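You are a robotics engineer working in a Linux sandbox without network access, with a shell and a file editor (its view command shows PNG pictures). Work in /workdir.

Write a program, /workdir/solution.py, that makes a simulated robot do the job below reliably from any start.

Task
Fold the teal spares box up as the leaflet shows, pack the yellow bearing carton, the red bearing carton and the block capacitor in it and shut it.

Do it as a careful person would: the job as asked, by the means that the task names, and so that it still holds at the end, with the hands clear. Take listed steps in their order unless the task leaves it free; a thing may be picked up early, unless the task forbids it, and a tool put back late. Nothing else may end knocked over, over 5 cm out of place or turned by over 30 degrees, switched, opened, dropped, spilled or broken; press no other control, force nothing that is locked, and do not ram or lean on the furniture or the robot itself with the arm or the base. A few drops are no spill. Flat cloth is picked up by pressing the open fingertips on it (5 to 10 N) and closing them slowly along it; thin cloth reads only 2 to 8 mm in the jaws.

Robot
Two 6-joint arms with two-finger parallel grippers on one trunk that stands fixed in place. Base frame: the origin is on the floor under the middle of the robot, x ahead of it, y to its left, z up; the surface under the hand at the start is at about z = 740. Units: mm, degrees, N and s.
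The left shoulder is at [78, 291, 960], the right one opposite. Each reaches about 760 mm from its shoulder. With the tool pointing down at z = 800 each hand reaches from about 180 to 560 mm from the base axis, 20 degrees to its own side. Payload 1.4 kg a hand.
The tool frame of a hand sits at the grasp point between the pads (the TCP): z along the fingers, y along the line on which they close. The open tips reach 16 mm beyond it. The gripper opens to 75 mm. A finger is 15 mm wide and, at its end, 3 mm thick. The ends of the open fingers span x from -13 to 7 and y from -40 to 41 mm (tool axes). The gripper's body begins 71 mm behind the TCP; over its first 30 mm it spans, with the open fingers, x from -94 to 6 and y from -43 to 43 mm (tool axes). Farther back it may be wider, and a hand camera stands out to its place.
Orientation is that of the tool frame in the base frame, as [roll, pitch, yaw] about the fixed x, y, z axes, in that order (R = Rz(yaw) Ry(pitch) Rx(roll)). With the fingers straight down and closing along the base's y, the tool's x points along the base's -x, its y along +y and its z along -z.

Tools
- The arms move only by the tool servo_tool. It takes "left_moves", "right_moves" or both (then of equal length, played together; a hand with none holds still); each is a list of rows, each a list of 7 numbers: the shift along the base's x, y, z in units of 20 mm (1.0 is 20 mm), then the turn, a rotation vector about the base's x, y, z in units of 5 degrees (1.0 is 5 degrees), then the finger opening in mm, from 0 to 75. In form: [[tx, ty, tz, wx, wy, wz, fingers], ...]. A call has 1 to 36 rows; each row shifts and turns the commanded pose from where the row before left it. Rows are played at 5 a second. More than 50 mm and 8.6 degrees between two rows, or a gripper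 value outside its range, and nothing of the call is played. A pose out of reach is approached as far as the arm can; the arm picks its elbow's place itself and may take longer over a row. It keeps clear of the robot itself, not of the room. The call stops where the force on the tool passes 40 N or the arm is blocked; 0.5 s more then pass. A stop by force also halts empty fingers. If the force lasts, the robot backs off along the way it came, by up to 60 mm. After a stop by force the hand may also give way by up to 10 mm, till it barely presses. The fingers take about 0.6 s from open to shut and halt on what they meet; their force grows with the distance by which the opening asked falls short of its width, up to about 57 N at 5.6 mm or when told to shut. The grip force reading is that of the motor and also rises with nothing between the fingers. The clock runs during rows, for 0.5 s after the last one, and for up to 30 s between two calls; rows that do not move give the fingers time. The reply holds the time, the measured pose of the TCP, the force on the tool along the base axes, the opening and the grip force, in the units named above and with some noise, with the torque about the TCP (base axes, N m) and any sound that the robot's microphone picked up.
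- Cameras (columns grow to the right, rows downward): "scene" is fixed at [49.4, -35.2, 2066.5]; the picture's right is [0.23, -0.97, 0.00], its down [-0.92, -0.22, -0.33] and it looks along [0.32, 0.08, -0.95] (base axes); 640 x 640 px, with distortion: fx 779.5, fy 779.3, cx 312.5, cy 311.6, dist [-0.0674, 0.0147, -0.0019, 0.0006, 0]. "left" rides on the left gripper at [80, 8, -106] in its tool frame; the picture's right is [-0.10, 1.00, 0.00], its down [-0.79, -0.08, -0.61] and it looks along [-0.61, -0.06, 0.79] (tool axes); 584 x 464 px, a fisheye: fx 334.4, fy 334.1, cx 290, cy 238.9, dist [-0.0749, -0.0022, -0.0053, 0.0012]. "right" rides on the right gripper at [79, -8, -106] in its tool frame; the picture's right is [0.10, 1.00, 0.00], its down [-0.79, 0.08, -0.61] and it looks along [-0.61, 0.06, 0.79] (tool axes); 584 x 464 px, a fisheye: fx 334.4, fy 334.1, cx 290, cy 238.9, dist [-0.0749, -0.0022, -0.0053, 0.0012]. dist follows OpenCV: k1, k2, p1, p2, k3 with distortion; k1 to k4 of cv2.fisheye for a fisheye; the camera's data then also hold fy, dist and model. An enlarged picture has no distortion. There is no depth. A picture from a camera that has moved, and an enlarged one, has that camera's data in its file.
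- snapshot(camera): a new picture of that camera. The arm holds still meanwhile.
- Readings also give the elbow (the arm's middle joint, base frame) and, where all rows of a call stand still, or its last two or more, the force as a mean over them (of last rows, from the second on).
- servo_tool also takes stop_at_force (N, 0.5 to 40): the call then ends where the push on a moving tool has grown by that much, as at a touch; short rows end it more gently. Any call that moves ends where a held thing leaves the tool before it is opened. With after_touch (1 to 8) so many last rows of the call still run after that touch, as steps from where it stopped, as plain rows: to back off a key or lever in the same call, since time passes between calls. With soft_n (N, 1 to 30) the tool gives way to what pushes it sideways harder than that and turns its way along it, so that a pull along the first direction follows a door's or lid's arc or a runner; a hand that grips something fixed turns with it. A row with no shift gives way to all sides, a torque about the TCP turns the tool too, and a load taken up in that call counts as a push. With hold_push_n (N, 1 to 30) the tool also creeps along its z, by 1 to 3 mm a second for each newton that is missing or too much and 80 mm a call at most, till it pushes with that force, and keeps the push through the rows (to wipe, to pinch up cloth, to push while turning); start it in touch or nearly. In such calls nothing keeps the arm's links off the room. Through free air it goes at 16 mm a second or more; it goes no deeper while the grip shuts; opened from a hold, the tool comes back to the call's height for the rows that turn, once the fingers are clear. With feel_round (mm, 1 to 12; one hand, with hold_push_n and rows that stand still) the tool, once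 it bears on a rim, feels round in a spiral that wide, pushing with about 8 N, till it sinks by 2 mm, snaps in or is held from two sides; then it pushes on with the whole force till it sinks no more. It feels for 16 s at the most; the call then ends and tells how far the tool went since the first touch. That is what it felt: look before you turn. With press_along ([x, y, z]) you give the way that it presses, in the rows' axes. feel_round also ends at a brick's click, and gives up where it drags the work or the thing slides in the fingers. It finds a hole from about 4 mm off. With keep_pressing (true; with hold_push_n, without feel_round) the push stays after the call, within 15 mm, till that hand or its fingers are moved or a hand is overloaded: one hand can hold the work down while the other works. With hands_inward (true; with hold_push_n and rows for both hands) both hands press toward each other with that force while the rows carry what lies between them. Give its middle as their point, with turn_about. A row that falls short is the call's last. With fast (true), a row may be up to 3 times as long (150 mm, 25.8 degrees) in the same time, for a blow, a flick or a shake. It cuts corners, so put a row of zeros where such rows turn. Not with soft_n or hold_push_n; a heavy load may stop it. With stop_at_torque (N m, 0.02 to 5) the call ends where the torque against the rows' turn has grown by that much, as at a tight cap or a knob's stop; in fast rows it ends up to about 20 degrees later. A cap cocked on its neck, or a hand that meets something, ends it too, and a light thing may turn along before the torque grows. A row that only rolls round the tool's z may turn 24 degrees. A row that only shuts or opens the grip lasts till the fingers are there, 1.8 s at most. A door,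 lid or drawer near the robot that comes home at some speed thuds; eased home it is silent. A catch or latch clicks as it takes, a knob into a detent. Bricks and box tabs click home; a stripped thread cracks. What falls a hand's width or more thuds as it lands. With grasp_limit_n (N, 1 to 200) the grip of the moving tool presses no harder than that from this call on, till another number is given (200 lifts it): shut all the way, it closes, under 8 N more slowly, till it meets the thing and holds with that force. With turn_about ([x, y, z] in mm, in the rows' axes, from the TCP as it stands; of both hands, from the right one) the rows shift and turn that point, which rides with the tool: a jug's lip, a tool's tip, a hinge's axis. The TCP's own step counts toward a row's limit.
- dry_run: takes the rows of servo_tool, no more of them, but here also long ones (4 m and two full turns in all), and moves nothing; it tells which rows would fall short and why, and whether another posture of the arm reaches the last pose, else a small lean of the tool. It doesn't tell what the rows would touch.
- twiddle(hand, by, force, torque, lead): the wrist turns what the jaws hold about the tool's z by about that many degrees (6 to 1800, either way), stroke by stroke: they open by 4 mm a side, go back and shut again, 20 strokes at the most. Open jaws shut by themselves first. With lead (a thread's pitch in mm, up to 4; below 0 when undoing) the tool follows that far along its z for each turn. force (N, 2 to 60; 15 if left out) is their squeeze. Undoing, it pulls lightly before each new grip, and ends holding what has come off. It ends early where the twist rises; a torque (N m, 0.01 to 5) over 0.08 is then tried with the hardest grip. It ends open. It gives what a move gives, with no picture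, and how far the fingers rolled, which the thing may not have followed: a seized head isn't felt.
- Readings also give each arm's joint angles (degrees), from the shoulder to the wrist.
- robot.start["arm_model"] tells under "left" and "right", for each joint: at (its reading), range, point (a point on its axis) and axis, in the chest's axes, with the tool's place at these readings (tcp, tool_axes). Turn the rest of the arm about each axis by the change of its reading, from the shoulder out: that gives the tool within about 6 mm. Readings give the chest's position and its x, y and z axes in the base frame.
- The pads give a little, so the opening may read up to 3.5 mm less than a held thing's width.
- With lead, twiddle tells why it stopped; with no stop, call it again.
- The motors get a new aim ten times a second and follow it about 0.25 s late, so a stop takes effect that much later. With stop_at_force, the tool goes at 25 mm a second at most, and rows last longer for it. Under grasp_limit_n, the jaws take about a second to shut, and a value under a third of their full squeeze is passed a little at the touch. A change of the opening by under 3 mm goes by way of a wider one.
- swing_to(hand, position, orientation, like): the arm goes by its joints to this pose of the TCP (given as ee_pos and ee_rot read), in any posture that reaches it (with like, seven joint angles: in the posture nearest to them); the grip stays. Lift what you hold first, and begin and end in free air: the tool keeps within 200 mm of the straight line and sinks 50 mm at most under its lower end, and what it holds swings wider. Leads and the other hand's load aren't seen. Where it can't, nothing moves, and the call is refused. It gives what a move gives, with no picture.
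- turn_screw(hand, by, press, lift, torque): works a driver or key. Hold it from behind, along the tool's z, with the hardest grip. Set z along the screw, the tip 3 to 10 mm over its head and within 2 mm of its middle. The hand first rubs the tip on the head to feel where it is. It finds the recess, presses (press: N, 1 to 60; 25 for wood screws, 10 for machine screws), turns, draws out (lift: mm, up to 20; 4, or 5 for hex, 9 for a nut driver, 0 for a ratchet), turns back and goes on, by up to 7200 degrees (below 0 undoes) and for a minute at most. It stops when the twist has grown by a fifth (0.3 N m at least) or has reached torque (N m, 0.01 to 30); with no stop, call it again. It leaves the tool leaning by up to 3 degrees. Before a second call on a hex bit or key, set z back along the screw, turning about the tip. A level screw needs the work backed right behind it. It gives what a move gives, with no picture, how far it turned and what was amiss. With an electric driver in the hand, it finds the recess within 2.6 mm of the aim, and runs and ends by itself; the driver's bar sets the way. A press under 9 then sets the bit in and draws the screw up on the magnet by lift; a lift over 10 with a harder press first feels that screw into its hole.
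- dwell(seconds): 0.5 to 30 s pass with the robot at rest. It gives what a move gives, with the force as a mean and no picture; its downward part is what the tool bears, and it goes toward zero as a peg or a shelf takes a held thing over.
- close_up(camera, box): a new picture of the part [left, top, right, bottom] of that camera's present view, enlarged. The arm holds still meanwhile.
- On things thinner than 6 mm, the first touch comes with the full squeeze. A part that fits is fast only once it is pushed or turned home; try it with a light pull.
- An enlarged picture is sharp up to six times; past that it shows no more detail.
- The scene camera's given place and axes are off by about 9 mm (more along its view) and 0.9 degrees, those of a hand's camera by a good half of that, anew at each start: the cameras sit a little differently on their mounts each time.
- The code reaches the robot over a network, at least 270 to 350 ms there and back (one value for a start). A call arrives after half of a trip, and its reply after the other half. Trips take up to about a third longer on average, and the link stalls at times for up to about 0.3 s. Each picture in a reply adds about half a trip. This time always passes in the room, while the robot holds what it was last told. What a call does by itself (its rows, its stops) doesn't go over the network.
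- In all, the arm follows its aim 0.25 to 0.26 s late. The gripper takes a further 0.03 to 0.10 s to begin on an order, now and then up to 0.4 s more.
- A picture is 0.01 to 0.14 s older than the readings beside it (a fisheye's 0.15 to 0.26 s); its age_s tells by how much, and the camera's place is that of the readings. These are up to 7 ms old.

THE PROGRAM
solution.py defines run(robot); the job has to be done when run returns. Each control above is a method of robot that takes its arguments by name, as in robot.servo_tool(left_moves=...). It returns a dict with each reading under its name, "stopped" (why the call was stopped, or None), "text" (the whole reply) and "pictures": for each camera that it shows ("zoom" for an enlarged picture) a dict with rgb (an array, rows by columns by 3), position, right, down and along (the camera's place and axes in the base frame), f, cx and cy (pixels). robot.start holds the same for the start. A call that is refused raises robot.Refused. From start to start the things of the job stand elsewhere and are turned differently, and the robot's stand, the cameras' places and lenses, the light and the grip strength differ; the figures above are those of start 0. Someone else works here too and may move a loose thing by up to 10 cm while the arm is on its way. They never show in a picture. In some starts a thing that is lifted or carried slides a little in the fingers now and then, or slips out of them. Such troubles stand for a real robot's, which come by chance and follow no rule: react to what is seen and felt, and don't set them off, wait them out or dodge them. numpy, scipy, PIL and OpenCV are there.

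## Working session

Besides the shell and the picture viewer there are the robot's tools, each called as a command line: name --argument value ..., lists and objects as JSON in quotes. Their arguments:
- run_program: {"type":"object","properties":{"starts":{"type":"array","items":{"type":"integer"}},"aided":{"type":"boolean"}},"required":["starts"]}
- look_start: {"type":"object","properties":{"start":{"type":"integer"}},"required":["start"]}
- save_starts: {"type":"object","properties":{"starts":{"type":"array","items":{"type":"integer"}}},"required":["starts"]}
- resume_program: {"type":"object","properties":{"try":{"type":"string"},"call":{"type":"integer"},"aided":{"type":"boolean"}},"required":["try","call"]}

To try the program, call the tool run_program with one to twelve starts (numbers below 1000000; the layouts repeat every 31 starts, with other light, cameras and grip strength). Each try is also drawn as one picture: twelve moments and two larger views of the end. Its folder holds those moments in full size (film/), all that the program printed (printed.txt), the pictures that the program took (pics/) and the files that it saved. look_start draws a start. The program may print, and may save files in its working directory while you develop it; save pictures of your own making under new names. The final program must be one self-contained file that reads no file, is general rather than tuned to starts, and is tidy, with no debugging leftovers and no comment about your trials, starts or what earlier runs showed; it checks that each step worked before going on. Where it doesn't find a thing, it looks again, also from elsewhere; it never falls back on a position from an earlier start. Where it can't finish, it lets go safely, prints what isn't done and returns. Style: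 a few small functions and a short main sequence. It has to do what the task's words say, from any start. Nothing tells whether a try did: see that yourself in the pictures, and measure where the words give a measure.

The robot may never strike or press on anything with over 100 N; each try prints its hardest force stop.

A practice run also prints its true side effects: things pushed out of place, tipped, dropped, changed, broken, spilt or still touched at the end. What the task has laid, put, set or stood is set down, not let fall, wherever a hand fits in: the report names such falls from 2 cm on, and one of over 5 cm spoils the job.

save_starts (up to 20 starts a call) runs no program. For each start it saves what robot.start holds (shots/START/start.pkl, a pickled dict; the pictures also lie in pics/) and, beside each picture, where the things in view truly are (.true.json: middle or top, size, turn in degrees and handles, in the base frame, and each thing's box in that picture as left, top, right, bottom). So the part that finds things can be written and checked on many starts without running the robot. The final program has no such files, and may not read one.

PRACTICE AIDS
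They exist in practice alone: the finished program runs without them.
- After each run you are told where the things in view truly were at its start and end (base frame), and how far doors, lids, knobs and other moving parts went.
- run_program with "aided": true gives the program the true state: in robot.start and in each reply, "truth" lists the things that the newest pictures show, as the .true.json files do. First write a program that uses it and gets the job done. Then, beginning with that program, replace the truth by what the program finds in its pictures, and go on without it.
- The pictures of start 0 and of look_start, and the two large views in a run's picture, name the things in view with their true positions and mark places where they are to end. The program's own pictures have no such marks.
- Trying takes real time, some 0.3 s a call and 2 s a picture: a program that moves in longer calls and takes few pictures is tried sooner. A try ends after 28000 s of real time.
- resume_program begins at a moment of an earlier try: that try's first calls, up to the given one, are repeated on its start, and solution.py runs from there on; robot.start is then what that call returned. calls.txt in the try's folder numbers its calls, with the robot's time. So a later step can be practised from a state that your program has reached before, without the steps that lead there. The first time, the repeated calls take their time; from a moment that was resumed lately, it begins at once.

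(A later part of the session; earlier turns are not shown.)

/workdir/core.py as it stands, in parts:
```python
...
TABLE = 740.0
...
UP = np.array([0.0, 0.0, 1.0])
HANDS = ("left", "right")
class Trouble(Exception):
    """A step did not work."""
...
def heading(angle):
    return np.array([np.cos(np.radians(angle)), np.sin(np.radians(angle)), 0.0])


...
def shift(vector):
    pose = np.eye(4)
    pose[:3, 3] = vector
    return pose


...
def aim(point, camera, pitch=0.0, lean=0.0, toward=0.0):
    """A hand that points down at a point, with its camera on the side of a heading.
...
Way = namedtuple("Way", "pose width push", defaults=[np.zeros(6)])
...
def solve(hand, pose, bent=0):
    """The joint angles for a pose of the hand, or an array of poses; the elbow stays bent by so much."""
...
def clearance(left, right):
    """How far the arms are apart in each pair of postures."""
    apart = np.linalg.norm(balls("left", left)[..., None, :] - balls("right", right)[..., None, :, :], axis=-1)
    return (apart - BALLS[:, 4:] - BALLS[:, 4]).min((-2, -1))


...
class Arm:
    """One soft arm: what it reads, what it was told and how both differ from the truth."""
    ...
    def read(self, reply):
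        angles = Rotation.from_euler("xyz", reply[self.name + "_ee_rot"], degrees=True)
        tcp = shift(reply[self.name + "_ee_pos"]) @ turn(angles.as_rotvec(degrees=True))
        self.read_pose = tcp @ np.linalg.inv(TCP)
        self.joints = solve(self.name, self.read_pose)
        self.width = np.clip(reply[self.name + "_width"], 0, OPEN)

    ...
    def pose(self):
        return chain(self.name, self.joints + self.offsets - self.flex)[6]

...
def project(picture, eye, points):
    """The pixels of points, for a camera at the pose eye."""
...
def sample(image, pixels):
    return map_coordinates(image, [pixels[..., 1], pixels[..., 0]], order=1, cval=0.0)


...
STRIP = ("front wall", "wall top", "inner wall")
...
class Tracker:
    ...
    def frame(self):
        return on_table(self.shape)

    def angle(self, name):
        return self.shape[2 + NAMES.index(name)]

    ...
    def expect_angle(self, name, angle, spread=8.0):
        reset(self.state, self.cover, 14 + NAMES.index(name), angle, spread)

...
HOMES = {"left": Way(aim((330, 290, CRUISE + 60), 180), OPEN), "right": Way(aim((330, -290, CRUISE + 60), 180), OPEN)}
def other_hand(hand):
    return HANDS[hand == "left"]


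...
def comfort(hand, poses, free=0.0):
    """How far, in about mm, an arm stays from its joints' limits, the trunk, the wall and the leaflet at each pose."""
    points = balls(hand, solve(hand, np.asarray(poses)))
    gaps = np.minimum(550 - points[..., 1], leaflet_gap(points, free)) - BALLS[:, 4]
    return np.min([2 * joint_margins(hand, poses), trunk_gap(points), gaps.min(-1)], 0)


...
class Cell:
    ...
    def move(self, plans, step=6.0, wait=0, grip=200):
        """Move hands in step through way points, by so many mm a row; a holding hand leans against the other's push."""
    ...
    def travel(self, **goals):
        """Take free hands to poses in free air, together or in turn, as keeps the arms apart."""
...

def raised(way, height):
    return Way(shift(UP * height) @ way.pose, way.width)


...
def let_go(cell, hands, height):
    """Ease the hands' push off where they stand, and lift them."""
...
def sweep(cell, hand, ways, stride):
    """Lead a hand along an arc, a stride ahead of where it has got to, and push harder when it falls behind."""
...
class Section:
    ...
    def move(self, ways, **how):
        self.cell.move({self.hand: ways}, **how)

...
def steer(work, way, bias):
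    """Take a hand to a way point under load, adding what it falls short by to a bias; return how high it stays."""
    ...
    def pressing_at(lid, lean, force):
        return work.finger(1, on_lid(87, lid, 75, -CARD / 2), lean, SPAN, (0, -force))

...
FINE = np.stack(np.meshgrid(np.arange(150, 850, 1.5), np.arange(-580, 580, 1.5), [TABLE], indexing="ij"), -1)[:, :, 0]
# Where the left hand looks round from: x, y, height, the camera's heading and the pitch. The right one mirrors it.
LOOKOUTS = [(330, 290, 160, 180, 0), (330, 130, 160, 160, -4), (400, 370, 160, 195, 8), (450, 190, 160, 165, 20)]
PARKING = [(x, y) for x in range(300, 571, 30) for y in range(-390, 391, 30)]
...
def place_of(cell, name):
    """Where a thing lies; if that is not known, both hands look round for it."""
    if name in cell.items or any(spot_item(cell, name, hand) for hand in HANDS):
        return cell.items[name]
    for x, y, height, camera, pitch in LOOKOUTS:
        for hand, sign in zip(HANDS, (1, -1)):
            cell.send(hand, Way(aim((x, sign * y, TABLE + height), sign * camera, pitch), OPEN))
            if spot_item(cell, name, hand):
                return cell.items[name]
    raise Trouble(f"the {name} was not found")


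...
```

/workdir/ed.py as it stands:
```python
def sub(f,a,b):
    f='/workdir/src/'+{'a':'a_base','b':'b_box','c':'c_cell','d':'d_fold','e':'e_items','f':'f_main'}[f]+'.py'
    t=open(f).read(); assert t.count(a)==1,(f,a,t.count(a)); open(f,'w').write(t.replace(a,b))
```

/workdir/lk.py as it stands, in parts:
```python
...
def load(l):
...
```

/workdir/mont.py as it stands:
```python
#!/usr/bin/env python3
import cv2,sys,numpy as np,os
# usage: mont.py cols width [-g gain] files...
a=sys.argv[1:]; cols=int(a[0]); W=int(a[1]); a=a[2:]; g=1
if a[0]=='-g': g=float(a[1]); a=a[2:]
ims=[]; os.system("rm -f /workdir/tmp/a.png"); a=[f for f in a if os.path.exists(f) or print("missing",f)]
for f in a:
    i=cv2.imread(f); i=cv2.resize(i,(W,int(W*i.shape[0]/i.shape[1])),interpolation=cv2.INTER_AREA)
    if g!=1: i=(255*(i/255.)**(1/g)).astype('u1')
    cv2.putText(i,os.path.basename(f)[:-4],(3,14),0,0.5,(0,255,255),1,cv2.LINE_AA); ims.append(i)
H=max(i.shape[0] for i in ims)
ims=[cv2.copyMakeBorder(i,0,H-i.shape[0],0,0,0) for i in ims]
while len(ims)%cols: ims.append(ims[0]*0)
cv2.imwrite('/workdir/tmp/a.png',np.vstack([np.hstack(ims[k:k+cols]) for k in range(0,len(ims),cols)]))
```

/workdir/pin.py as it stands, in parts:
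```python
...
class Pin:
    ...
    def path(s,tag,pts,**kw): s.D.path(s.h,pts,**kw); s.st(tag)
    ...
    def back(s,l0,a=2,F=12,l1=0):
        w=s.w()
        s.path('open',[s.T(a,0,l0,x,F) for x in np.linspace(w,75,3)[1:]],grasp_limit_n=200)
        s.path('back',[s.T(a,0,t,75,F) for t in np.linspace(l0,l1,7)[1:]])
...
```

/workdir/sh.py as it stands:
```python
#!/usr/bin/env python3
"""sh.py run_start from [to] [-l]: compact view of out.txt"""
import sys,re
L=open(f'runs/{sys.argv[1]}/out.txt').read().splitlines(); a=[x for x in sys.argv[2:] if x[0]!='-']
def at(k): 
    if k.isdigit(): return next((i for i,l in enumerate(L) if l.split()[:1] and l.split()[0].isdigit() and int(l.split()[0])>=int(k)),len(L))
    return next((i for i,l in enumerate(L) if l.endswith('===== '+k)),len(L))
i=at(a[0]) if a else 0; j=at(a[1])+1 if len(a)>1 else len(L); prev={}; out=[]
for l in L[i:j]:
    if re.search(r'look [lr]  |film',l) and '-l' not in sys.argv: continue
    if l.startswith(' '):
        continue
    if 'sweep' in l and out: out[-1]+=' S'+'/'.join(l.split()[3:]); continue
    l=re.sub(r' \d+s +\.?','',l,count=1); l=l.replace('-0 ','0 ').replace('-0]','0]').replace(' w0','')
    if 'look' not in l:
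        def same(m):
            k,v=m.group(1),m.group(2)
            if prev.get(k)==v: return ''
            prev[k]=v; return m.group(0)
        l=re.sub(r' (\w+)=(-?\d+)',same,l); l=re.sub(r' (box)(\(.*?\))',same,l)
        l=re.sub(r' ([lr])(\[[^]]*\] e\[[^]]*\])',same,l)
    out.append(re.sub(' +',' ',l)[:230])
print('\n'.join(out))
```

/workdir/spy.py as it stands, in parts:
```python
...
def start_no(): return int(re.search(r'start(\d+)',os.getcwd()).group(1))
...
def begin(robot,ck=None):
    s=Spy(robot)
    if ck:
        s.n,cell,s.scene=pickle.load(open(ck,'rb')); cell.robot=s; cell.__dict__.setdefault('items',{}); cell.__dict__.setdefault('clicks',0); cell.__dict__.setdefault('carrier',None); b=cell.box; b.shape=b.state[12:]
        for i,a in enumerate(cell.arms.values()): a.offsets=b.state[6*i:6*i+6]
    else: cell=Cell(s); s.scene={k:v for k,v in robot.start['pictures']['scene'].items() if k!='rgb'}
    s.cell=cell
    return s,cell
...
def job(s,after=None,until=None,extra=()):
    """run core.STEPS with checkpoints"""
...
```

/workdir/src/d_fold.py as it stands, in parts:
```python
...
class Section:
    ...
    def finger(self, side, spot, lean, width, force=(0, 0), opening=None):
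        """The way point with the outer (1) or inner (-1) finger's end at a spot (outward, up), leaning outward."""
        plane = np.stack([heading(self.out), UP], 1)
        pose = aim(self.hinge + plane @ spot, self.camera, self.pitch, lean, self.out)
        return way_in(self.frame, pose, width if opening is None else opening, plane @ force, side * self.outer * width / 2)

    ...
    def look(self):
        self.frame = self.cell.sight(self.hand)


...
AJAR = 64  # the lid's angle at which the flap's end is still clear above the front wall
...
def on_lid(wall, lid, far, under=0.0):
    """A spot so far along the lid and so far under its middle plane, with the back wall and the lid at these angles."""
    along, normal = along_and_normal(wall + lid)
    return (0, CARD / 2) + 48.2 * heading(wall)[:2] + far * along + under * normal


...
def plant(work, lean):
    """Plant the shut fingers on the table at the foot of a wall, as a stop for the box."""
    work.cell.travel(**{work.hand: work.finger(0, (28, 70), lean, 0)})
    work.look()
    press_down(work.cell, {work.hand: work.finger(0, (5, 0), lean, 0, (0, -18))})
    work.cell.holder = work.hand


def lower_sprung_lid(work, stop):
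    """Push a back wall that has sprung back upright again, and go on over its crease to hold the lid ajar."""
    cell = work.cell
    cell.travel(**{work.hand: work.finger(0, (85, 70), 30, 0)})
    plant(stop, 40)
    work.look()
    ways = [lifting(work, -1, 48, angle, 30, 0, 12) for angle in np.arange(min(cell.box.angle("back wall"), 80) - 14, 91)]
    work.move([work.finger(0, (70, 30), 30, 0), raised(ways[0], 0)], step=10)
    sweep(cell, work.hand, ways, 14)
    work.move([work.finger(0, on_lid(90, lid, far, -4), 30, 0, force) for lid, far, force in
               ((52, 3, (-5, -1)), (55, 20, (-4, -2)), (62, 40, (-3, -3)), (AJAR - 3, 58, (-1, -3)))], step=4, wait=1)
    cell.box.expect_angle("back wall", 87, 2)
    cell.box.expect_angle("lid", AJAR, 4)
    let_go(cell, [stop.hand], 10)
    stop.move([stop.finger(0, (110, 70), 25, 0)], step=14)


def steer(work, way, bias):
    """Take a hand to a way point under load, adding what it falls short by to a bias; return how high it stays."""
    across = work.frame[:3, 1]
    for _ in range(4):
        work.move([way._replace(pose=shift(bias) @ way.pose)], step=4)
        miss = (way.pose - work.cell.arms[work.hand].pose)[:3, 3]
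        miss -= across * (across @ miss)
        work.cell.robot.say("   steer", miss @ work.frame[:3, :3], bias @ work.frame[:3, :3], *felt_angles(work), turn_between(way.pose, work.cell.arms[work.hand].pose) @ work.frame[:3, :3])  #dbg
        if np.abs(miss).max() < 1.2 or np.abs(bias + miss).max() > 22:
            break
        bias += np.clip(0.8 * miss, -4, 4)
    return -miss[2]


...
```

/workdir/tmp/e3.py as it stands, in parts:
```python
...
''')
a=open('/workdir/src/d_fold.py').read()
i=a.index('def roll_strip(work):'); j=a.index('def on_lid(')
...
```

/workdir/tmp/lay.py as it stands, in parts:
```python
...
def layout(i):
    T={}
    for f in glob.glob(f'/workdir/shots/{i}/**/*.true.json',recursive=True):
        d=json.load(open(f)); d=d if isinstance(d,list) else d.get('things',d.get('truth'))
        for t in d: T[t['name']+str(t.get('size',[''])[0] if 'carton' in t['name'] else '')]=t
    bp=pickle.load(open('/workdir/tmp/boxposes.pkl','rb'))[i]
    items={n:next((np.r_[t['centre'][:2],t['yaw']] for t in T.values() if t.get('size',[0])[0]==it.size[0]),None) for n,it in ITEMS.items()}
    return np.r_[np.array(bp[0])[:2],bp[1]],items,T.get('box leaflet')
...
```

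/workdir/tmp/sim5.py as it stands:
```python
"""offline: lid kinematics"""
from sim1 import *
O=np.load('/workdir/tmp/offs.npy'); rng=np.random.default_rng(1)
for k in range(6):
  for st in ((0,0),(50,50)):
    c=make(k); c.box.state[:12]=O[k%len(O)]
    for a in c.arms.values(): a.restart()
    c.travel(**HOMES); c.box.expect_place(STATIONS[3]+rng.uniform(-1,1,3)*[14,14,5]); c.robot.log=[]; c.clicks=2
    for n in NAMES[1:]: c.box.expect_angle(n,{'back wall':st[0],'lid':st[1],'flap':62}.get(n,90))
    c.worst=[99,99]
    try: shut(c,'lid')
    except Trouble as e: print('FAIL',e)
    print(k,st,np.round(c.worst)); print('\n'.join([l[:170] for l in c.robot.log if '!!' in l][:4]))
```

```bash
cd /workdir; ./sh.py 045_start147 380 | cut -c1-200 | head -90
```

```text
380 r[-37 -2 115] e[-1 -2 -2] w70 F[0 0 -2] box(363,83,0,-84,t0) lf=54 lid=63 wt=88 rlw=95 llw=97 iw=92 fw=89 rs=89 ls=90 bw=90 rbe=90 
381 r[21 -4 86] e[-1 -4 -5] F[-1 0 -3] box(361,88,0,-85,t0) lid=60 lbe=90 
382 l[-77 -1 143] e[-1 -1 1] w62 
383look l 120 0.4 [38 38 15] [349.3 98.9 -84.3] off [1.1 0.7 -0.6 4.5 -2.6 0.5] fw=89 wt=84 iw=94 bw=90 lid=58 flap=55 ls=90 lfe=90 lbe=89 lw=96 rs=89 rfe=86 rbe=88 rw=94
384 l[-58 -3 105] e[-3 -3 -1] w62 F[0 0 -1] lid=62 
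385 r[36 6 109] e[-1 -1 -1] 
386 r[115 11 71] e[0 -1 -2] 
387look r 147 2.9 [42] [352.8 96.1 -83.6] off [0.9 -0.5 0.6 0.3 -0.2 0.5] fw=88 wt=84 iw=94 bw=91 lid=59 flap=55 ls=90 lfe=90 lbe=89 lw=96 rs=90 rfe=86 rbe=88 rw=94
388 r[76 -1 10] e[0 -1 -1] ls=89 
389 r[73 2 6] e[-3 2 4] F[0 0 -18] 
390 l[-35 -3 93] e[0 0 0] w62 F[2 0 -2] r[73 2 6] e[-4 2 4] F[-1 0 -18] box(361,87,0,-85,t0) bw=86 lf=73 lid=66 
391 l[-28 -3 89] e[2 0 -2] w62 F[3 0 -3] r[73 1 6] e[-3 1 4] F[-2 0 -18] lf=86 lid=67 
391steer [-2.4 0.0 1.5] [0.0 0.0 0.0] 63.8 94.6 [0.4 -0.8 0.1]
392 l[-29 -2 89] e[4 0 -2] w62 F[3 0 -3] r[73 2 6] e[-4 2 4] F[-2 0 -18] 
392steer [-1.6 0.0 1.3] [-1.9 0.0 1.2] 63.9 93.1 [0.4 -0.8 0.1]
393 l[-30 -2 90] e[4 0 -3] w62 F[3 0 -3] F[-2 0 -18] 
393steer [-0.9 0.0 1.0] [-3.2 0.0 2.2] 64.0 91.4 [0.4 -0.8 0.1]
394look l 133 0.4 [9] [353.2 95.4 -84.0] off [1.4 0.8 -0.5 4.2 -2.4 -0.0] fw=87 wt=84 iw=94 bw=89 lid=65 flap=84 ls=90 lfe=90 lbe=89 lw=97 rs=91 rfe=86 rbe=88 rw=94
395 l[-26 -2 88] e[1 -2 -3] w62 F[3 0 -3] r[73 2 6] e[-3 1 4] F[-2 0 -18] box(362,88,0,-86,t0) lf=95 lid=66 
395steer [2.1 0.0 0.4] [-3.2 0.0 2.2] 64.7 92.8 [0.1 -0.6 0.1]
396 l[-25 -2 88] e[1 -2 -4] w62 F[3 0 -3] r[73 2 6] e[-3 2 4] F[-2 0 -18] lf=97 
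396steer [1.0 -0.0 1.0] [-1.5 0.0 2.5] 64.8 95.2 [-0.1 -0.5 0.2]
397 l[-22 -2 86] e[1 -2 -3] w62 F[4 0 -3] r[73 2 6] e[-3 1 4] F[-2 0 -18] box(363,87,0,-86,t0) lf=103 
397steer [0.5 0.0 0.7] [-1.5 0.0 2.5] 64.5 101.5 [-0.1 -0.3 0.1]
398look l 125 1.1 [16] [353.3 95.1 -84.0] off [1.4 0.8 -0.4 4.4 -2.3 -0.0] fw=87 wt=85 iw=94 bw=88 lid=65 flap=106 ls=90 lfe=90 lbe=89 lw=97 rs=90 rfe=86 rbe=88 rw=94
399 l[-26 -2 70] e[1 -2 -4] w62 F[4 0 -4] r[72 2 6] e[-4 2 4] F[-2 0 -18] lf=107 lid=76 rfe=90 
399steer [0.4 0.0 1.9] [-1.5 0.0 2.5] 74.4 102.2 [0.1 -0.4 0.2]
400 l[-26 -2 70] e[1 -2 -6] w62 F[4 0 -4] r[72 2 6] e[-3 2 4] F[-2 0 -18] 
400steer [0.2 0.0 1.7] [-1.2 0.0 4.1] 74.2 102.4 [0.1 -0.3 0.2]
401 l[-25 -2 72] e[1 -2 -5] w62 F[4 0 -4] F[-2 0 -18] box(363,88,0,-86,t0) lf=106 lid=75 
401steer [-0.1 0.0 -0.3] [-1.1 0.0 5.4] 72.6 102.6 [0.3 -0.4 0.2]
402 l[-26 -2 68] e[1 -2 -4] w62 F[4 0 -5] F[-2 0 -18] lid=77 
402steer [-0.1 0.0 -1.6] [-1.1 0.0 5.4] 76.5 101.8 [0.1 -0.7 0.1]
403 l[-26 -2 67] e[1 -2 -4] w62 F[4 0 -5] F[-2 0 -18] lid=78 
403steer [-0.2 0.0 -0.5] [-1.1 0.0 4.2] 77.4 102.3 [-0.1 -0.6 0.1]
404 l[-29 -2 59] e[0 -2 -2] w62 F[2 0 -6] F[-1 0 -18] box(363,87,0,-86,t0) bw=87 lf=100 lid=86 rbe=89 lbe=89 llw=96 rlw=94 
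404felt lid 85.6 92.6
405 l[-31 -2 64] e[0 -2 1] w63 F[0 0 -5] r[72 2 6] e[-3 1 4] F[0 0 -18] box(363,88,0,-86,t0) lid=85 lf=92 
406 l[-33 -2 52] e[-1 -2 -3] w62 F[0 0 -5] F[0 0 -18] bw=88 lid=95 rbe=90 lf=85 lbe=90 ls=90 
406steer [1.5 0.0 2.8] [0.0 0.0 0.0] 95.0 -66.8 [-0.0 -0.2 0.0]
407 l[-33 -2 52] e[-3 -2 -4] w62 F[0 0 -5] F[0 0 -18] 
407steer [1.4 0.0 2.3] [1.2 0.0 2.2] 94.7 -67.0 [-0.1 0.0 -0.0]
408 l[-33 -2 53] e[-3 -2 -6] w62 F[0 0 -5] F[0 0 -18] lbe=89 
408steer [1.2 0.0 1.6] [2.3 0.0 4.0] 94.2 -67.1 [-0.1 0.1 -0.0]
409 l[-33 -2 53] e[-4 -2 -7] w62 F[0 0 -5] F[0 0 -18] 
409steer [1.0 0.0 1.4] [3.2 0.0 5.3] 94.2 -68.4 [-0.0 0.3 -0.1]
410 w62 F[0 0 -5] F[0 0 -18] rbe=89 lf=84 
411 l[-36 -3 120] e[-4 -1 0] w62 rs=90 
412 r[72 1 92] e[-1 0 0] box(363,90,0,-86,t0) 
413 l[-163 -3 32] e[-2 -3 -1] w74 r[381 -64 143] e[0 -1 -2] w75 
415look l 130 2.2 [15] [353.2 96.9 -84.3] off [1.4 0.4 -0.2 4.4 -1.7 0.1] fw=88 wt=85 iw=94 bw=88 lid=93 flap=86 ls=91 lfe=90 lbe=89 lw=97 rs=90 rfe=80 rbe=88 rw=94
415===== lid
415ALL DONE
416 l[-162 -5 86] e[-2 -1 1] w74 r[382 -63 214] e[0 -1 -1] w75 
417 l[-196 -6 143] e[-1 -2 -2] w74 r[383 -62 143] e[0 -1 -2] w75 
```

```bash
cd /workdir && python3 - <<'EOF'
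from ed import sub
sub('d','''    work.move([pressing_at(86, 4, 5)], step=4)
    steer(work, pressing_at(93, 5, 5), np.zeros(3))''','''    work.move([pressing_at(86, 4, 4)], step=4)
    steer(work, pressing_at(92, 5, 3.5), np.zeros(3))''')
EOF
for s in 139 142; do echo == $s; ./sh.py 042_start$s 0 60 | grep -E "first|spot|TROUBLE|move|=====" | cut -c1-150 | head -30; done; ls runs/042_start139/pics | head -40
```

```text
== 139
13first yellow bearing carton 91.9 [398.3 139.1 102.0] [400 142 748 14 0]
13first red bearing carton 96.4 [477.9 47.7 174.0] [489 52 748 81 0]
13first block capacitor 77.3 [257.4 -280.9 57.0] [240 -287 750 51 0]
13===== box
14spot block capacitor left 0 [0.0 0.0 0.0] [240 -287 750 51 0]
15spot block capacitor right 0 [0.0 0.0 0.0] [240 -287 750 51 0]
17spot block capacitor left 0 [0.0 0.0 0.0] [240 -287 750 51 0]
19spot block capacitor right 0 [0.0 0.0 0.0] [240 -287 750 51 0]
21spot block capacitor left 0 [0.0 0.0 0.0] [240 -287 750 51 0]
23spot block capacitor right 0 [0.0 0.0 0.0] [240 -287 750 51 0]
25spot block capacitor left 0 [0.0 0.0 0.0] [240 -287 750 51 0]
27spot block capacitor right 0 [0.0 0.0 0.0] [240 -287 750 51 0]
29spot block capacitor left 0 [0.0 0.0 0.0] [240 -287 750 51 0]
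31spot block capacitor right 0 [0.0 0.0 0.0] [240 -287 750 51 0]
31TROUBLE the block capacitor was not found (166, 0.5, [16])
35spot block capacitor left 0 [0.0 0.0 0.0] [240 -287 750 51 0]
36spot block capacitor right 0 [0.0 0.0 0.0] [240 -287 750 51 0]
38spot block capacitor left 0 [0.0 0.0 0.0] [240 -287 750 51 0]
40spot block capacitor right 0 [0.0 0.0 0.0] [240 -287 750 51 0]
42spot block capacitor left 0 [0.0 0.0 0.0] [240 -287 750 51 0]
44spot block capacitor right 0 [0.0 0.0 0.0] [240 -287 750 51 0]
46spot block capacitor left 0 [0.0 0.0 0.0] [240 -287 750 51 0]
48spot block capacitor right 0 [0.0 0.0 0.0] [240 -287 750 51 0]
50spot block capacitor left 0 [0.0 0.0 0.0] [240 -287 750 51 0]
52spot block capacitor right 0 [0.0 0.0 0.0] [240 -287 750 51 0]
52TROUBLE the block capacitor was not found (197, 0.4, [8])
56spot block capacitor left 0 [0.0 0.0 0.0] [240 -287 750 51 0]
57spot block capacitor right 0 [0.0 0.0 0.0] [240 -287 750 51 0]
59spot block capacitor left 0 [0.0 0.0 0.0] [240 -287 750 51 0]
== 142
13first yellow bearing carton 94.3 [474.9 173.9 69.0] [475 174 748 159 0]
13first red bearing carton 94.6 [618.9 114.8 99.0] [595 101 748 10 0]
13first block capacitor 73.3 [417.7 -537.6 87.0] [723 -255 750 32 0]
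13===== box
14spot block capacitor left 0 [0.0 0.0 0.0] [723 -255 750 32 0]
15spot block capacitor right 0 [0.0 0.0 0.0] [723 -255 750 32 0]
17spot block capacitor left 0 [0.0 0.0 0.0] [723 -255 750 32 0]
19spot block capacitor right 0 [0.0 0.0 0.0] [723 -255 750 32 0]
21spot block capacitor left 0 [0.0 0.0 0.0] [723 -255 750 32 0]
23spot block capacitor right 0 [0.0 0.0 0.0] [723 -255 750 32 0]
25spot block capacitor left 0 [0.0 0.0 0.0] [723 -255 750 32 0]
27spot block capacitor right 0 [0.0 0.0 0.0] [723 -255 750 32 0]
29spot block capacitor left 0 [0.0 0.0 0.0] [723 -255 750 32 0]
31spot block capacitor right 0 [0.0 0.0 0.0] [723 -255 750 32 0]
31TROUBLE the block capacitor was not found (135, 0.1, [4])
35spot block capacitor left 0 [0.0 0.0 0.0] [723 -255 750 32 0]
36spot block capacitor right 0 [0.0 0.0 0.0] [723 -255 750 32 0]
38spot block capacitor left 0 [0.0 0.0 0.0] [723 -255 750 32 0]
40spot block capacitor right 0 [0.0 0.0 0.0] [723 -255 750 32 0]
42spot block capacitor left 0 [0.0 0.0 0.0] [723 -255 750 32 0]
44spot block capacitor right 0 [0.0 0.0 0.0] [723 -255 750 32 0]
46spot block capacitor left 0 [0.0 0.0 0.0] [723 -255 750 32 0]
48spot block capacitor right 0 [0.0 0.0 0.0] [723 -255 750 32 0]
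50spot block capacitor left 42.6 [702.3 -247.4 144.0] [723 -255 750 32 0]
52spot block capacitor right 0 [0.0 0.0 0.0] [723 -255 750 32 0]
52TROUBLE the block capacitor was not found (86, 0.0, [2])
56spot block capacitor left 0 [0.0 0.0 0.0] [723 -255 750 32 0]
57spot block capacitor right 0 [0.0 0.0 0.0] [723 -255 750 32 0]
59spot block capacitor left 0 [0.0 0.0 0.0] [723 -255 750 32 0]
000_left.json
000_left.png
000_right.json
000_right.png
000_scene.json
000_scene.png
005_zoom.json
005_zoom.png
007_zoom.json
007_zoom.png
008_left.json
008_left.png
012_zoom.json
012_zoom.png
015_zoom.json
015_zoom.png
016_right.json
016_right.png
017_left.json
017_left.png
018_right.json
018_right.png
021_left.json
021_left.png
023_right.json
023_right.png
026_left.json
026_left.png
028_right.json
028_right.png
031_left.json
031_left.png
033_right.json
033_right.png
036_left.json
036_left.png
038_right.json
038_right.png
039_zoom.json
039_zoom.png
```

```bash
cd /workdir && a=runs/042_start139/pics; b=runs/042_start142/pics; ls $b | head -40 | tr '\n' ' '; ./mont.py 4 440 $a/000_scene.png $a/000_right.png $a/023_right.png $a/028_right.png $b/000_scene.png $b/000_right.png $b/033_right.png $b/038_right.png
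```

```text
000_left.json 000_left.png 000_right.json 000_right.png 000_scene.json 000_scene.png 005_zoom.json 005_zoom.png 007_zoom.json 007_zoom.png 008_left.json 008_left.png 012_zoom.json 012_zoom.png 015_zoom.json 015_zoom.png 016_right.json 016_right.png 017_left.json 017_left.png 018_right.json 018_right.png 021_left.json 021_left.png 023_right.json 023_right.png 026_left.json 026_left.png 028_right.json 028_right.png 031_left.json 031_left.png 033_right.json 033_right.png 036_left.json 036_left.png 038_right.json 038_right.png 039_zoom.json 039_zoom.png 
```

View /workdir/tmp/a.png

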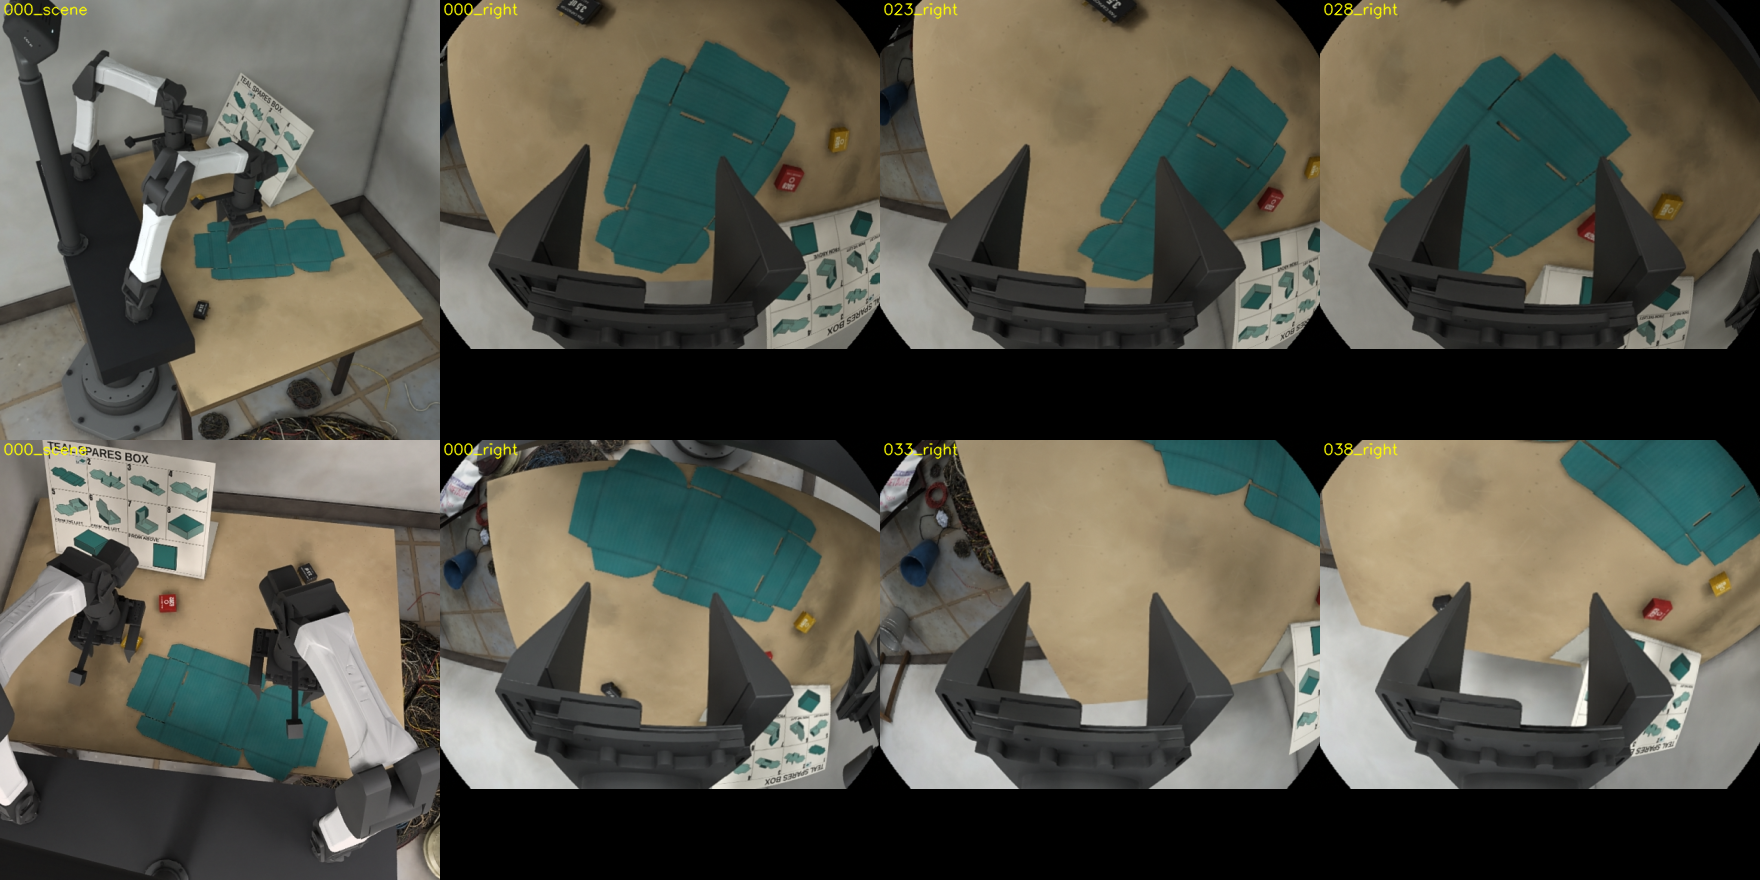

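```bash
cd /workdir && cat tmp/lay.py; cat > tmp/look1.py <<'EOF'
import sys; sys.path.insert(0,'/workdir')
from spy import *
from lay import layout
import json
P=[]
for i in range(31):
    b,it=layout(i)[:2]
    print(i,np.round(b),[np.round(v[:2]).astype(int).tolist() for v in (it.values() if hasattr(it,'values') else it)])
EOF
cd tmp && python3 look1.py
```

```text
import sys,pickle,json,glob; sys.path.insert(0,'/workdir')
from core import *
def layout(i):
    T={}
    for f in glob.glob(f'/workdir/shots/{i}/**/*.true.json',recursive=True):
        d=json.load(open(f)); d=d if isinstance(d,list) else d.get('things',d.get('truth'))
        for t in d: T[t['name']+str(t.get('size',[''])[0] if 'carton' in t['name'] else '')]=t
    bp=pickle.load(open('/workdir/tmp/boxposes.pkl','rb'))[i]
    items={n:next((np.r_[t['centre'][:2],t['yaw']] for t in T.values() if t.get('size',[0])[0]==it.size[0]),None) for n,it in ITEMS.items()}
    return np.r_[np.array(bp[0])[:2],bp[1]],items,T.get('box leaflet')
if __name__=='__main__':
    np.set_printoptions(precision=0,suppress=True,linewidth=200)
    for i in range(31):
        b,it,l=layout(i); print(i,b,*it.values(),l and (l['centre'],l['yaw'],l['size']))
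0 [426. -35.  20.] [[488, 198], [477, 281], [535, -254]]
1 [337. -52. -94.] [[315, 234], [486, 214], [556, -289]]
2 [373. -83. -75.] [[370, 264], [503, 168], [595, -90]]
3 [ 350. -139.   52.] [[588, 133], [298, 204], [705, -292]]
4 [298.  12.   1.] [[424, 192], [545, 183], [391, -162]]
5 [311.  77. -27.] [[379, 251], [510, 153], [515, -318]]
6 [363. -48. -18.] [[486, 194], [450, 261], [470, -304]]
7 [367. 101.  14.] [[366, 276], [508, 351], [449, -144]]
8 [ 490. -126.  100.] [[505, 255], [604, 102], [397, -317]]
9 [306. -44. -84.] [[220, 192], [538, 162], [430, -473]]
10 [461.  64. -64.] [[610, 295], [472, 277], [399, -334]]
11 [301. -67.   3.] [[217, 287], [518, 201], [539, -318]]
12 [463.  41. -30.] [[507, 311], [501, 194], [284, -86]]
13 [425. -50. -10.] [[650, 260], [395, 227], [459, -247]]
14 [ 415. -161.  -47.] [[527, 192], [427, 266], [395, -395]]
15 [ 472. -115.  -19.] [[400, 142], [489, 52], [240, -287]]
16 [327. -21. -12.] [[244, 212], [434, 222], [376, -274]]
17 [ 419. -137.  -21.] [[489, 119], [559, 155], [615, -359]]
18 [ 343.  -24. -104.] [[475, 174], [595, 101], [723, -255]]
19 [427. -17.  54.] [[607, 349], [432, 289], [571, -164]]
20 [ 403.  -59. -131.] [[419, 452], [552, 269], [418, -336]]
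21 [295.  31.  12.] [[273, 284], [428, 211], [531, -145]]
22 [484.   2. -67.] [[335, 324], [542, 443], [280, -210]]
23 [ 467. -171.    5.] [[292, 84], [400, 79], [462, -390]]
24 [338.  85.  -8.] [[390, 416], [352, 239], [492, -229]]
25 [415.  31. -20.] [[606, 188], [510, 224], [733, -196]]
26 [324. -62.   2.] [[445, 252], [433, 146], [558, -224]]
27 [ 382. -102.  -98.] [[483, 325], [498, 165], [584, -357]]
28 [ 424. -132.   74.] [[466, 344], [370, 194], [573, -312]]
29 [498. -47. -52.] [[275, -6], [483, 138], [421, -384]]
30 [319. -86. -13.] [[411, 148], [548, 320], [657, -267]]
```

```bash
cd /workdir && cat > tmp/look2.py <<'EOF'
import sys; sys.path.insert(0,'/workdir')
from spy import *
import json
d='/workdir/runs/042_start139/pics/'
pic={**json.load(open(d+'000_right.json')),'rgb':cv2.imread(d+'000_right.png')[...,::-1]}
st=pickle.load(open('/workdir/shots/15/start.pkl','rb')); arm=Arm('right',st)
free=np.zeros((464,584),'u1'); cv2.circle(free,(290,239),300,1,-1); free[:8]=0; free[:,:6]=0; free[:,-6:]=0
for poly in ([(195,182),(205,190),(192,335),(355,350),(358,200),(372,192),(490,345),(480,464),(60,464),(55,335)],): cv2.fillPoly(free,[np.array(poly)],0)
free=cv2.erode(free,np.ones((9,9)))
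im=pic['rgb'][...,::-1].copy(); im[free==0]//=2; cv2.imwrite('/workdir/tmp/a.png',im)
G=np.stack(np.meshgrid(np.arange(190,790,15),np.arange(-540,500,15),[TABLE],indexing='ij'),-1).reshape(-1,3)
G=G[(G[:,0]<680)|(G[:,1]<0)]
C=np.array([(x,y,z) for x in (-32,0,32) for y in (-32,0,32) for z in (0,20)])
def seen(pose):
    eye=pose@arm.lens; px=project(pic,eye,G[:,None]+C); ok=(sample(free.astype('f4'),px)>.5).all(1)
    v=eye[:3,3]-G; dist=np.linalg.norm(v,axis=1)
    return ok&(dist<470)&(v[:,2]/dist>0.55)
def pose_of(l,sign): return aim((l[0],sign*l[1],TABLE+l[2]),sign*l[3],l[4])
def cov(l): return seen(pose_of(l,1))*1+seen(pose_of(l,-1))
if __name__=='__main__':
    print('old',np.mean(sum(cov(l) for l in LOOKOUTS)>0))
    cands=[]
    for l in product(range(260,620,40),range(60,460,50),(160,),range(100,261,20),(-20,-10,0,15,30,45)):
        ok=True
        for h,s in zip(HANDS,(1,-1)):
            p=pose_of(l,s); j=solve(h,p); o=solve(other_hand(h),HOMES[other_hand(h)].pose)
            if comfort(h,[p])[0]<24 or (clearance(j,o) if s==1 else clearance(o,j))<45: ok=False
        if ok: cands.append((l,cov(l)))
    print(len(cands)); tot=cov(LOOKOUTS[0])
    for k in range(7):
        val=lambda t:np.interp(t,[0,1,2,3],[0,1,1.3,1.35]).sum()
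        l,c=max(cands,key=lambda lc:val(tot+lc[1])); tot=tot+c; print(l,np.mean(tot>0).round(3),np.mean(tot>1).round(3))
        if k in(3,6):
          for x in np.unique(G[:,0])[::-2]: print(int(x),''.join(str(min(t,9)) if t else '.' for t in tot[G[:,0]==x][::-1]).rjust(70))
EOF
cd tmp && python3 look2.py
```

```text
old 0.6549570647931303
2127
(460, 160, 160, 200, 15) 0.56 0.083
(260, 210, 160, 180, -10) 0.721 0.228
(540, 310, 160, 180, 30) 0.87 0.3
(300, 260, 160, 220, 15) 0.911 0.521
775                                   ....................................
745                                   ................11111111............
715                                   111.........111122111111..1.1.1.....
685                                   211111.111122222222111111111111111..
655 1111111111111112222221111222212222221112111112222222111111111111111111
625 1111111111111111222222111222232222222221111112222221111111111111111111
595 111111111111111112333322223222222223331111222332221111111111111111111.
565 11111111112222222333333221213222222232223232333323222222111111221.....
535 ..22212....111111122222222221222222122222222333212111111..1221111.....
505 ..1222222111121211222222222211133211122222222222111212121122222211....
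475 .222222222122222212222222221.11113321122222222221122222212222222211.11
445 1111222222212222212222111111111122221111111122221122222122222221111111
415 22111122222222223232221112111112222112232111122221322222222211..122211
385 2212111112223333222222122112222222122222322112222222223111....12222221
355 222211.1.2222222233332111122222312222222122222323222222222111222222211
325 222222211222222223322211122222123332222211111233332222222212222222221.
295 3322222222222222222222112222122222233221111112222222222223333333332111
265 3333333333211111.11111.1.2122222222222111112122221.1.21222222222221111
235 2222222222222111111111111122222222221111111111111111111222222222111111
205 1222222222221111111111111111122222111111111111111111111112222211111111
(500, 260, 160, 220, 15) 0.949 0.644
(420, 410, 160, 120, 0) 0.97 0.758
(500, 360, 160, 140, 15) 0.984 0.823
775                                   ...1111111111............11111111111
745                                   ..111111111111..11111111.32222211111
715                                   11111111111233222211111113434232211.
685                                   21122212233444333221111223444443332.
655 3334443222211113334443222332212222221123222234443333111122234443333321
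625 3333333222221122334433222322232222222222222223343332211222233333333322
595 3333322233333333344444333332222222233311223334433433333333322333333221
565 3333322223444444455544422121322222223222334344454534444433222244211111
535 1134423112233344434432222222122222212222222244543434333322233122211111
505 1123322233334545323333223333222332111222222223332335454433322233222211
475 2444444444355554433333333332122113321233333333333344555544444444433122
445 2333444444434433323333222222222122221222222233332233334344444443322222
415 3333334444333223434333222322222222211334322223333243332234443322233322
385 3323333334333333233333233223333222122333433223333333323112222234333332
355 3333232313222222233332111122222312222333233333434322222223222332222211
325 222222322333333323322211122222123332223322111233332223333323332222221.
295 3322222333333333333333222222122222233221111112233333333334444433332111
265 3333333344322222122222121312222222222211112323333212132333333322221111
235 2222222222333222222222222122222222221111111222222222222333332222111111
205 1222222222221122222222221111122222111111111122222222222222222211111111
```

View /workdir/tmp/a.png

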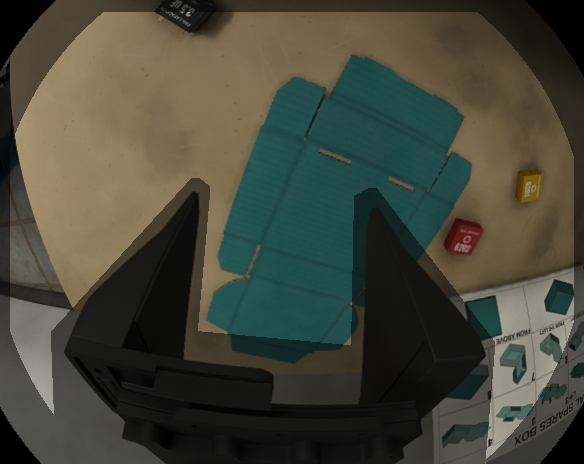

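```bash
cd /workdir && python3 - <<'EOF'
from ed import sub
sub('e','''# Where the left hand looks round from: x, y, height, the camera's heading and the pitch. The right one mirrors it.
LOOKOUTS = [(330, 290, 160, 180, 0), (330, 130, 160, 160, -4), (400, 370, 160, 195, 8), (450, 190, 160, 165, 20)]''',
'''# Where the left hand looks round from: x, y, the camera's heading and the pitch. The right one mirrors it.
LOOKOUTS = [(330, 290, 180, 0), (460, 160, 200, 15), (260, 210, 180, -10), (540, 310, 180, 30),
            (500, 260, 220, 15), (500, 360, 140, 15), (420, 410, 120, 0), (300, 260, 220, 15)]''')
sub('e','for x, y, height, camera, pitch in LOOKOUTS:','for x, y, camera, pitch in LOOKOUTS:')
sub('e','TABLE + height), sign * camera','TABLE + 160), sign * camera')
s=open('src/d_fold.py').read()
i=s.index('def lower_sprung_lid('); j=s.index('def steer(')
s=s[:i]+'''def lower_sprung_lid(work, stop):
    """Push a lid that has sprung open just above its crease till the back wall stands, then hold it ajar."""
    cell, start, rest = work.cell, work.cell.box.angle("back wall"), work.cell.box.angle("lid")

    def pushing(wall, force):
        lid = np.interp(wall, [start, 88], [rest, AJAR - 2])
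        return work.finger(0, on_lid(wall, lid, 20, -4), np.interp(wall, [60, 88], [38, 30]), 0, -force * heading(22)[:2])

    cell.travel(**{work.hand: shifted(pushing(start, 0), work.frame[:3, 0] * 25)})
    plant(stop, 40)
    work.look()
    work.move([shifted(pushing(start, 0), work.frame[:3, 0] * 8)])
    sweep(cell, work.hand, [pushing(wall, 1 + (wall - start) / 12) for wall in np.arange(start - 6, 91)], 14)
    work.move([work.finger(0, on_lid(90, AJAR - 4, far, -4), 30, 0, force) for far, force in
               ((20, (-4, -2)), (40, (-3, -2.5)), (60, (-2, -2.5)), (58, (-1, -2.5)))], step=4, wait=1)
    cell.box.expect_angle("back wall", 87, 2)
    cell.box.expect_angle("lid", AJAR, 4)
    let_go(cell, [stop.hand], 10)
    stop.move([stop.finger(0, (110, 70), 25, 0)], step=14)


'''+s[j:]
open('src/d_fold.py','w').write(s)
sub('c','''def raised(way, height):
    return Way(shift(UP * height) @ way.pose, way.width)
''','''def shifted(way, vector):
    return Way(shift(vector) @ way.pose, way.width)


def raised(way, height):
    return shifted(way, UP * height)
''')
EOF
./build.py; cat > dev_res.py <<'EOF'
import sys; sys.path.insert(0,'/workdir')
from spy import *
def run(robot):
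    s,c=begin(robot,f'/workdir/runs/042_start{start_no()}/ck_block_capacitor.pkl')
    for n,a in zip(STRIP,(89,85,94)): c.box.expect_angle(n,a,2)
    real=core.tuck_flap; k=[0]
    def failing(back,front):
        k[0]+=1
        if k[0]==1:
            back.move([back.finger(0,on_lid(90,72,70,-3),30,0,(-1,-3))],wait=10)
            raise Trouble('induced')
        real(back,front)
    core.tuck_flap=failing
    job(s,after='block_capacitor')
EOF
cp dev_res.py solution.py; cd tmp; python3 sim5.py | grep -v '^$'
```

```text
0 (0, 0) [24.  8.]
0 (50, 50) [31. 11.]
1 (0, 0) [31.  8.]
1 (50, 50) [34. 16.]
2 (0, 0) [22. 10.]
2 (50, 50) [22. 13.]
3 (0, 0) [20. 12.]
3 (50, 50) [20. 16.]
4 (0, 0) [30.  8.]
4 (50, 50) [31. 15.]
5 (0, 0) [21. 10.]
5 (50, 50) [28. 14.]
```

resume_program --try "042_start147" --call 358 --aided true

```text
start 147: the program ran to its end; ended at 1070 s after 86 calls; force stops 0; side effects: none; picture: runs/046_start147/film.png
truly, at the start (base frame, mm): teal spares box middle [467.0, -171.0, 741.0], turned -85.0 degrees; bearing carton middle [292.0, 84.0, 748.0], turned -123.0 degrees; teal spares box inside top [469.0, -171.0, 743.0], turned -85.0 degrees; bearing carton middle [400.0, 79.0, 748.0], turned -147.0 degrees; block capacitor middle [462.0, -390.0, 750.0], turned 5.0 degrees; teal spares box inner wall middle [317.0, -184.0, 741.0], turned to 0.0 degrees (shut 90.0, open 0.0); teal spares box wall top middle [344.0, -182.0, 741.0], turned to -0.0 degrees (shut 90.0, open 0.0); teal spares box front wall middle [372.0, -179.0, 741.0], turned to -0.0 degrees (shut 90.0, open 0.0); teal spares box right front ear middle [379.0, -280.0, 741.0], turned to -0.0 degrees (shut 90.0, open 0.0); teal spares box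 left front ear middle [361.0, -79.0, 741.0], turned to -0.0 degrees (shut 90.0, open 0.0); teal spares box right side middle [476.0, -271.0, 741.0], turned to -0.0 degrees (shut 90.0, open 0.0); teal spares box left side middle [458.0, -70.0, 741.0], turned to -0.0 degrees (shut 90.0, open 0.0); teal spares box back wall middle [562.0, -162.0, 741.0], turned to -0.0 degrees (shut 90.0, open 0.0); teal spares box right back ear middle [571.0, -262.0, 741.0], turned to 0.0 degrees (shut 90.0, open 0.0); teal spares box left back ear middle [553.0, -62.0, 741.0], turned to 0.0 degrees (shut 90.0, open 0.0); teal spares box lid middle [653.0, -154.0, 741.0], turned to 0.0 degrees (shut 90.0, open 0.0)
truly, at the end (base frame, mm): teal spares box middle [363.0, 94.0, 741.0], turned -175.0 degrees; teal spares box wall top middle [357.0, 163.0, 790.0], turned to 87.7 degrees (shut 90.0, open 0.0); teal spares box front wall middle [357.0, 166.0, 766.0], turned to 89.4 degrees (shut 90.0, open 0.0); teal spares box inner wall middle [357.0, 159.0, 766.0], turned to 91.4 degrees (shut 90.0, open 0.0); teal spares box lid middle [363.0, 87.0, 787.0], turned to 94.8 degrees (shut 90.0, open 0.0); teal spares box right side middle [286.0, 88.0, 766.0], turned to 89.6 degrees (shut 90.0, open 0.0); teal spares box right lid wing middle [292.0, 84.0, 769.0], turned to 93.5 degrees (shut 90.0, open 0.0); teal spares box left side middle [439.0, 101.0, 766.0], turned to 89.6 degrees (shut 90.0, open 0.0); teal spares box back wall middle [369.0, 22.0, 766.0], turned to 87.5 degrees (shut 90.0, open 0.0); teal spares box right back ear middle [319.0, 22.0, 766.0], turned to 89.5 degrees (shut 90.0, open 0.0); box leaflet middle [667.0, 217.0, 873.0], turned -90.0 degrees
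truly, parts that move: teal spares box inner wall turns from 90 (shut) to 0 (open) degrees: 0 at the start, 0 to 92.1 on the way, 91.4 at the end; teal spares box wall top turns from 90 (shut) to 0 (open) degrees: -0 at the start, -0 to 88.6 on the way, 87.7 at the end; teal spares box front wall turns from 90 (shut) to 0 (open) degrees: -0 at the start, -0 to 90 on the way, 89.4 at the end; teal spares box right front ear turns from 90 (shut) to 0 (open) degrees: -0 at the start, -0 to 89.6 on the way, 89.6 at the end; teal spares box left front ear turns from 90 (shut) to 0 (open) degrees: -0 at the start, -0 to 89.6 on the way, 89.6 at the end; teal spares box right side turns from 90 (shut) to 0 (open) degrees: -0 at the start, -0 to 89.6 on the way, 89.6 at the end; teal spares box left side turns from 90 (shut) to 0 (open) degrees: -0 at the start, -0 to 89.8 on the way, 89.6 at the end; teal spares box back wall turns from 90 (shut) to 0 (open) degrees: -0 at the start, -0 to 90.5 on the way, 87.5 at the end
```

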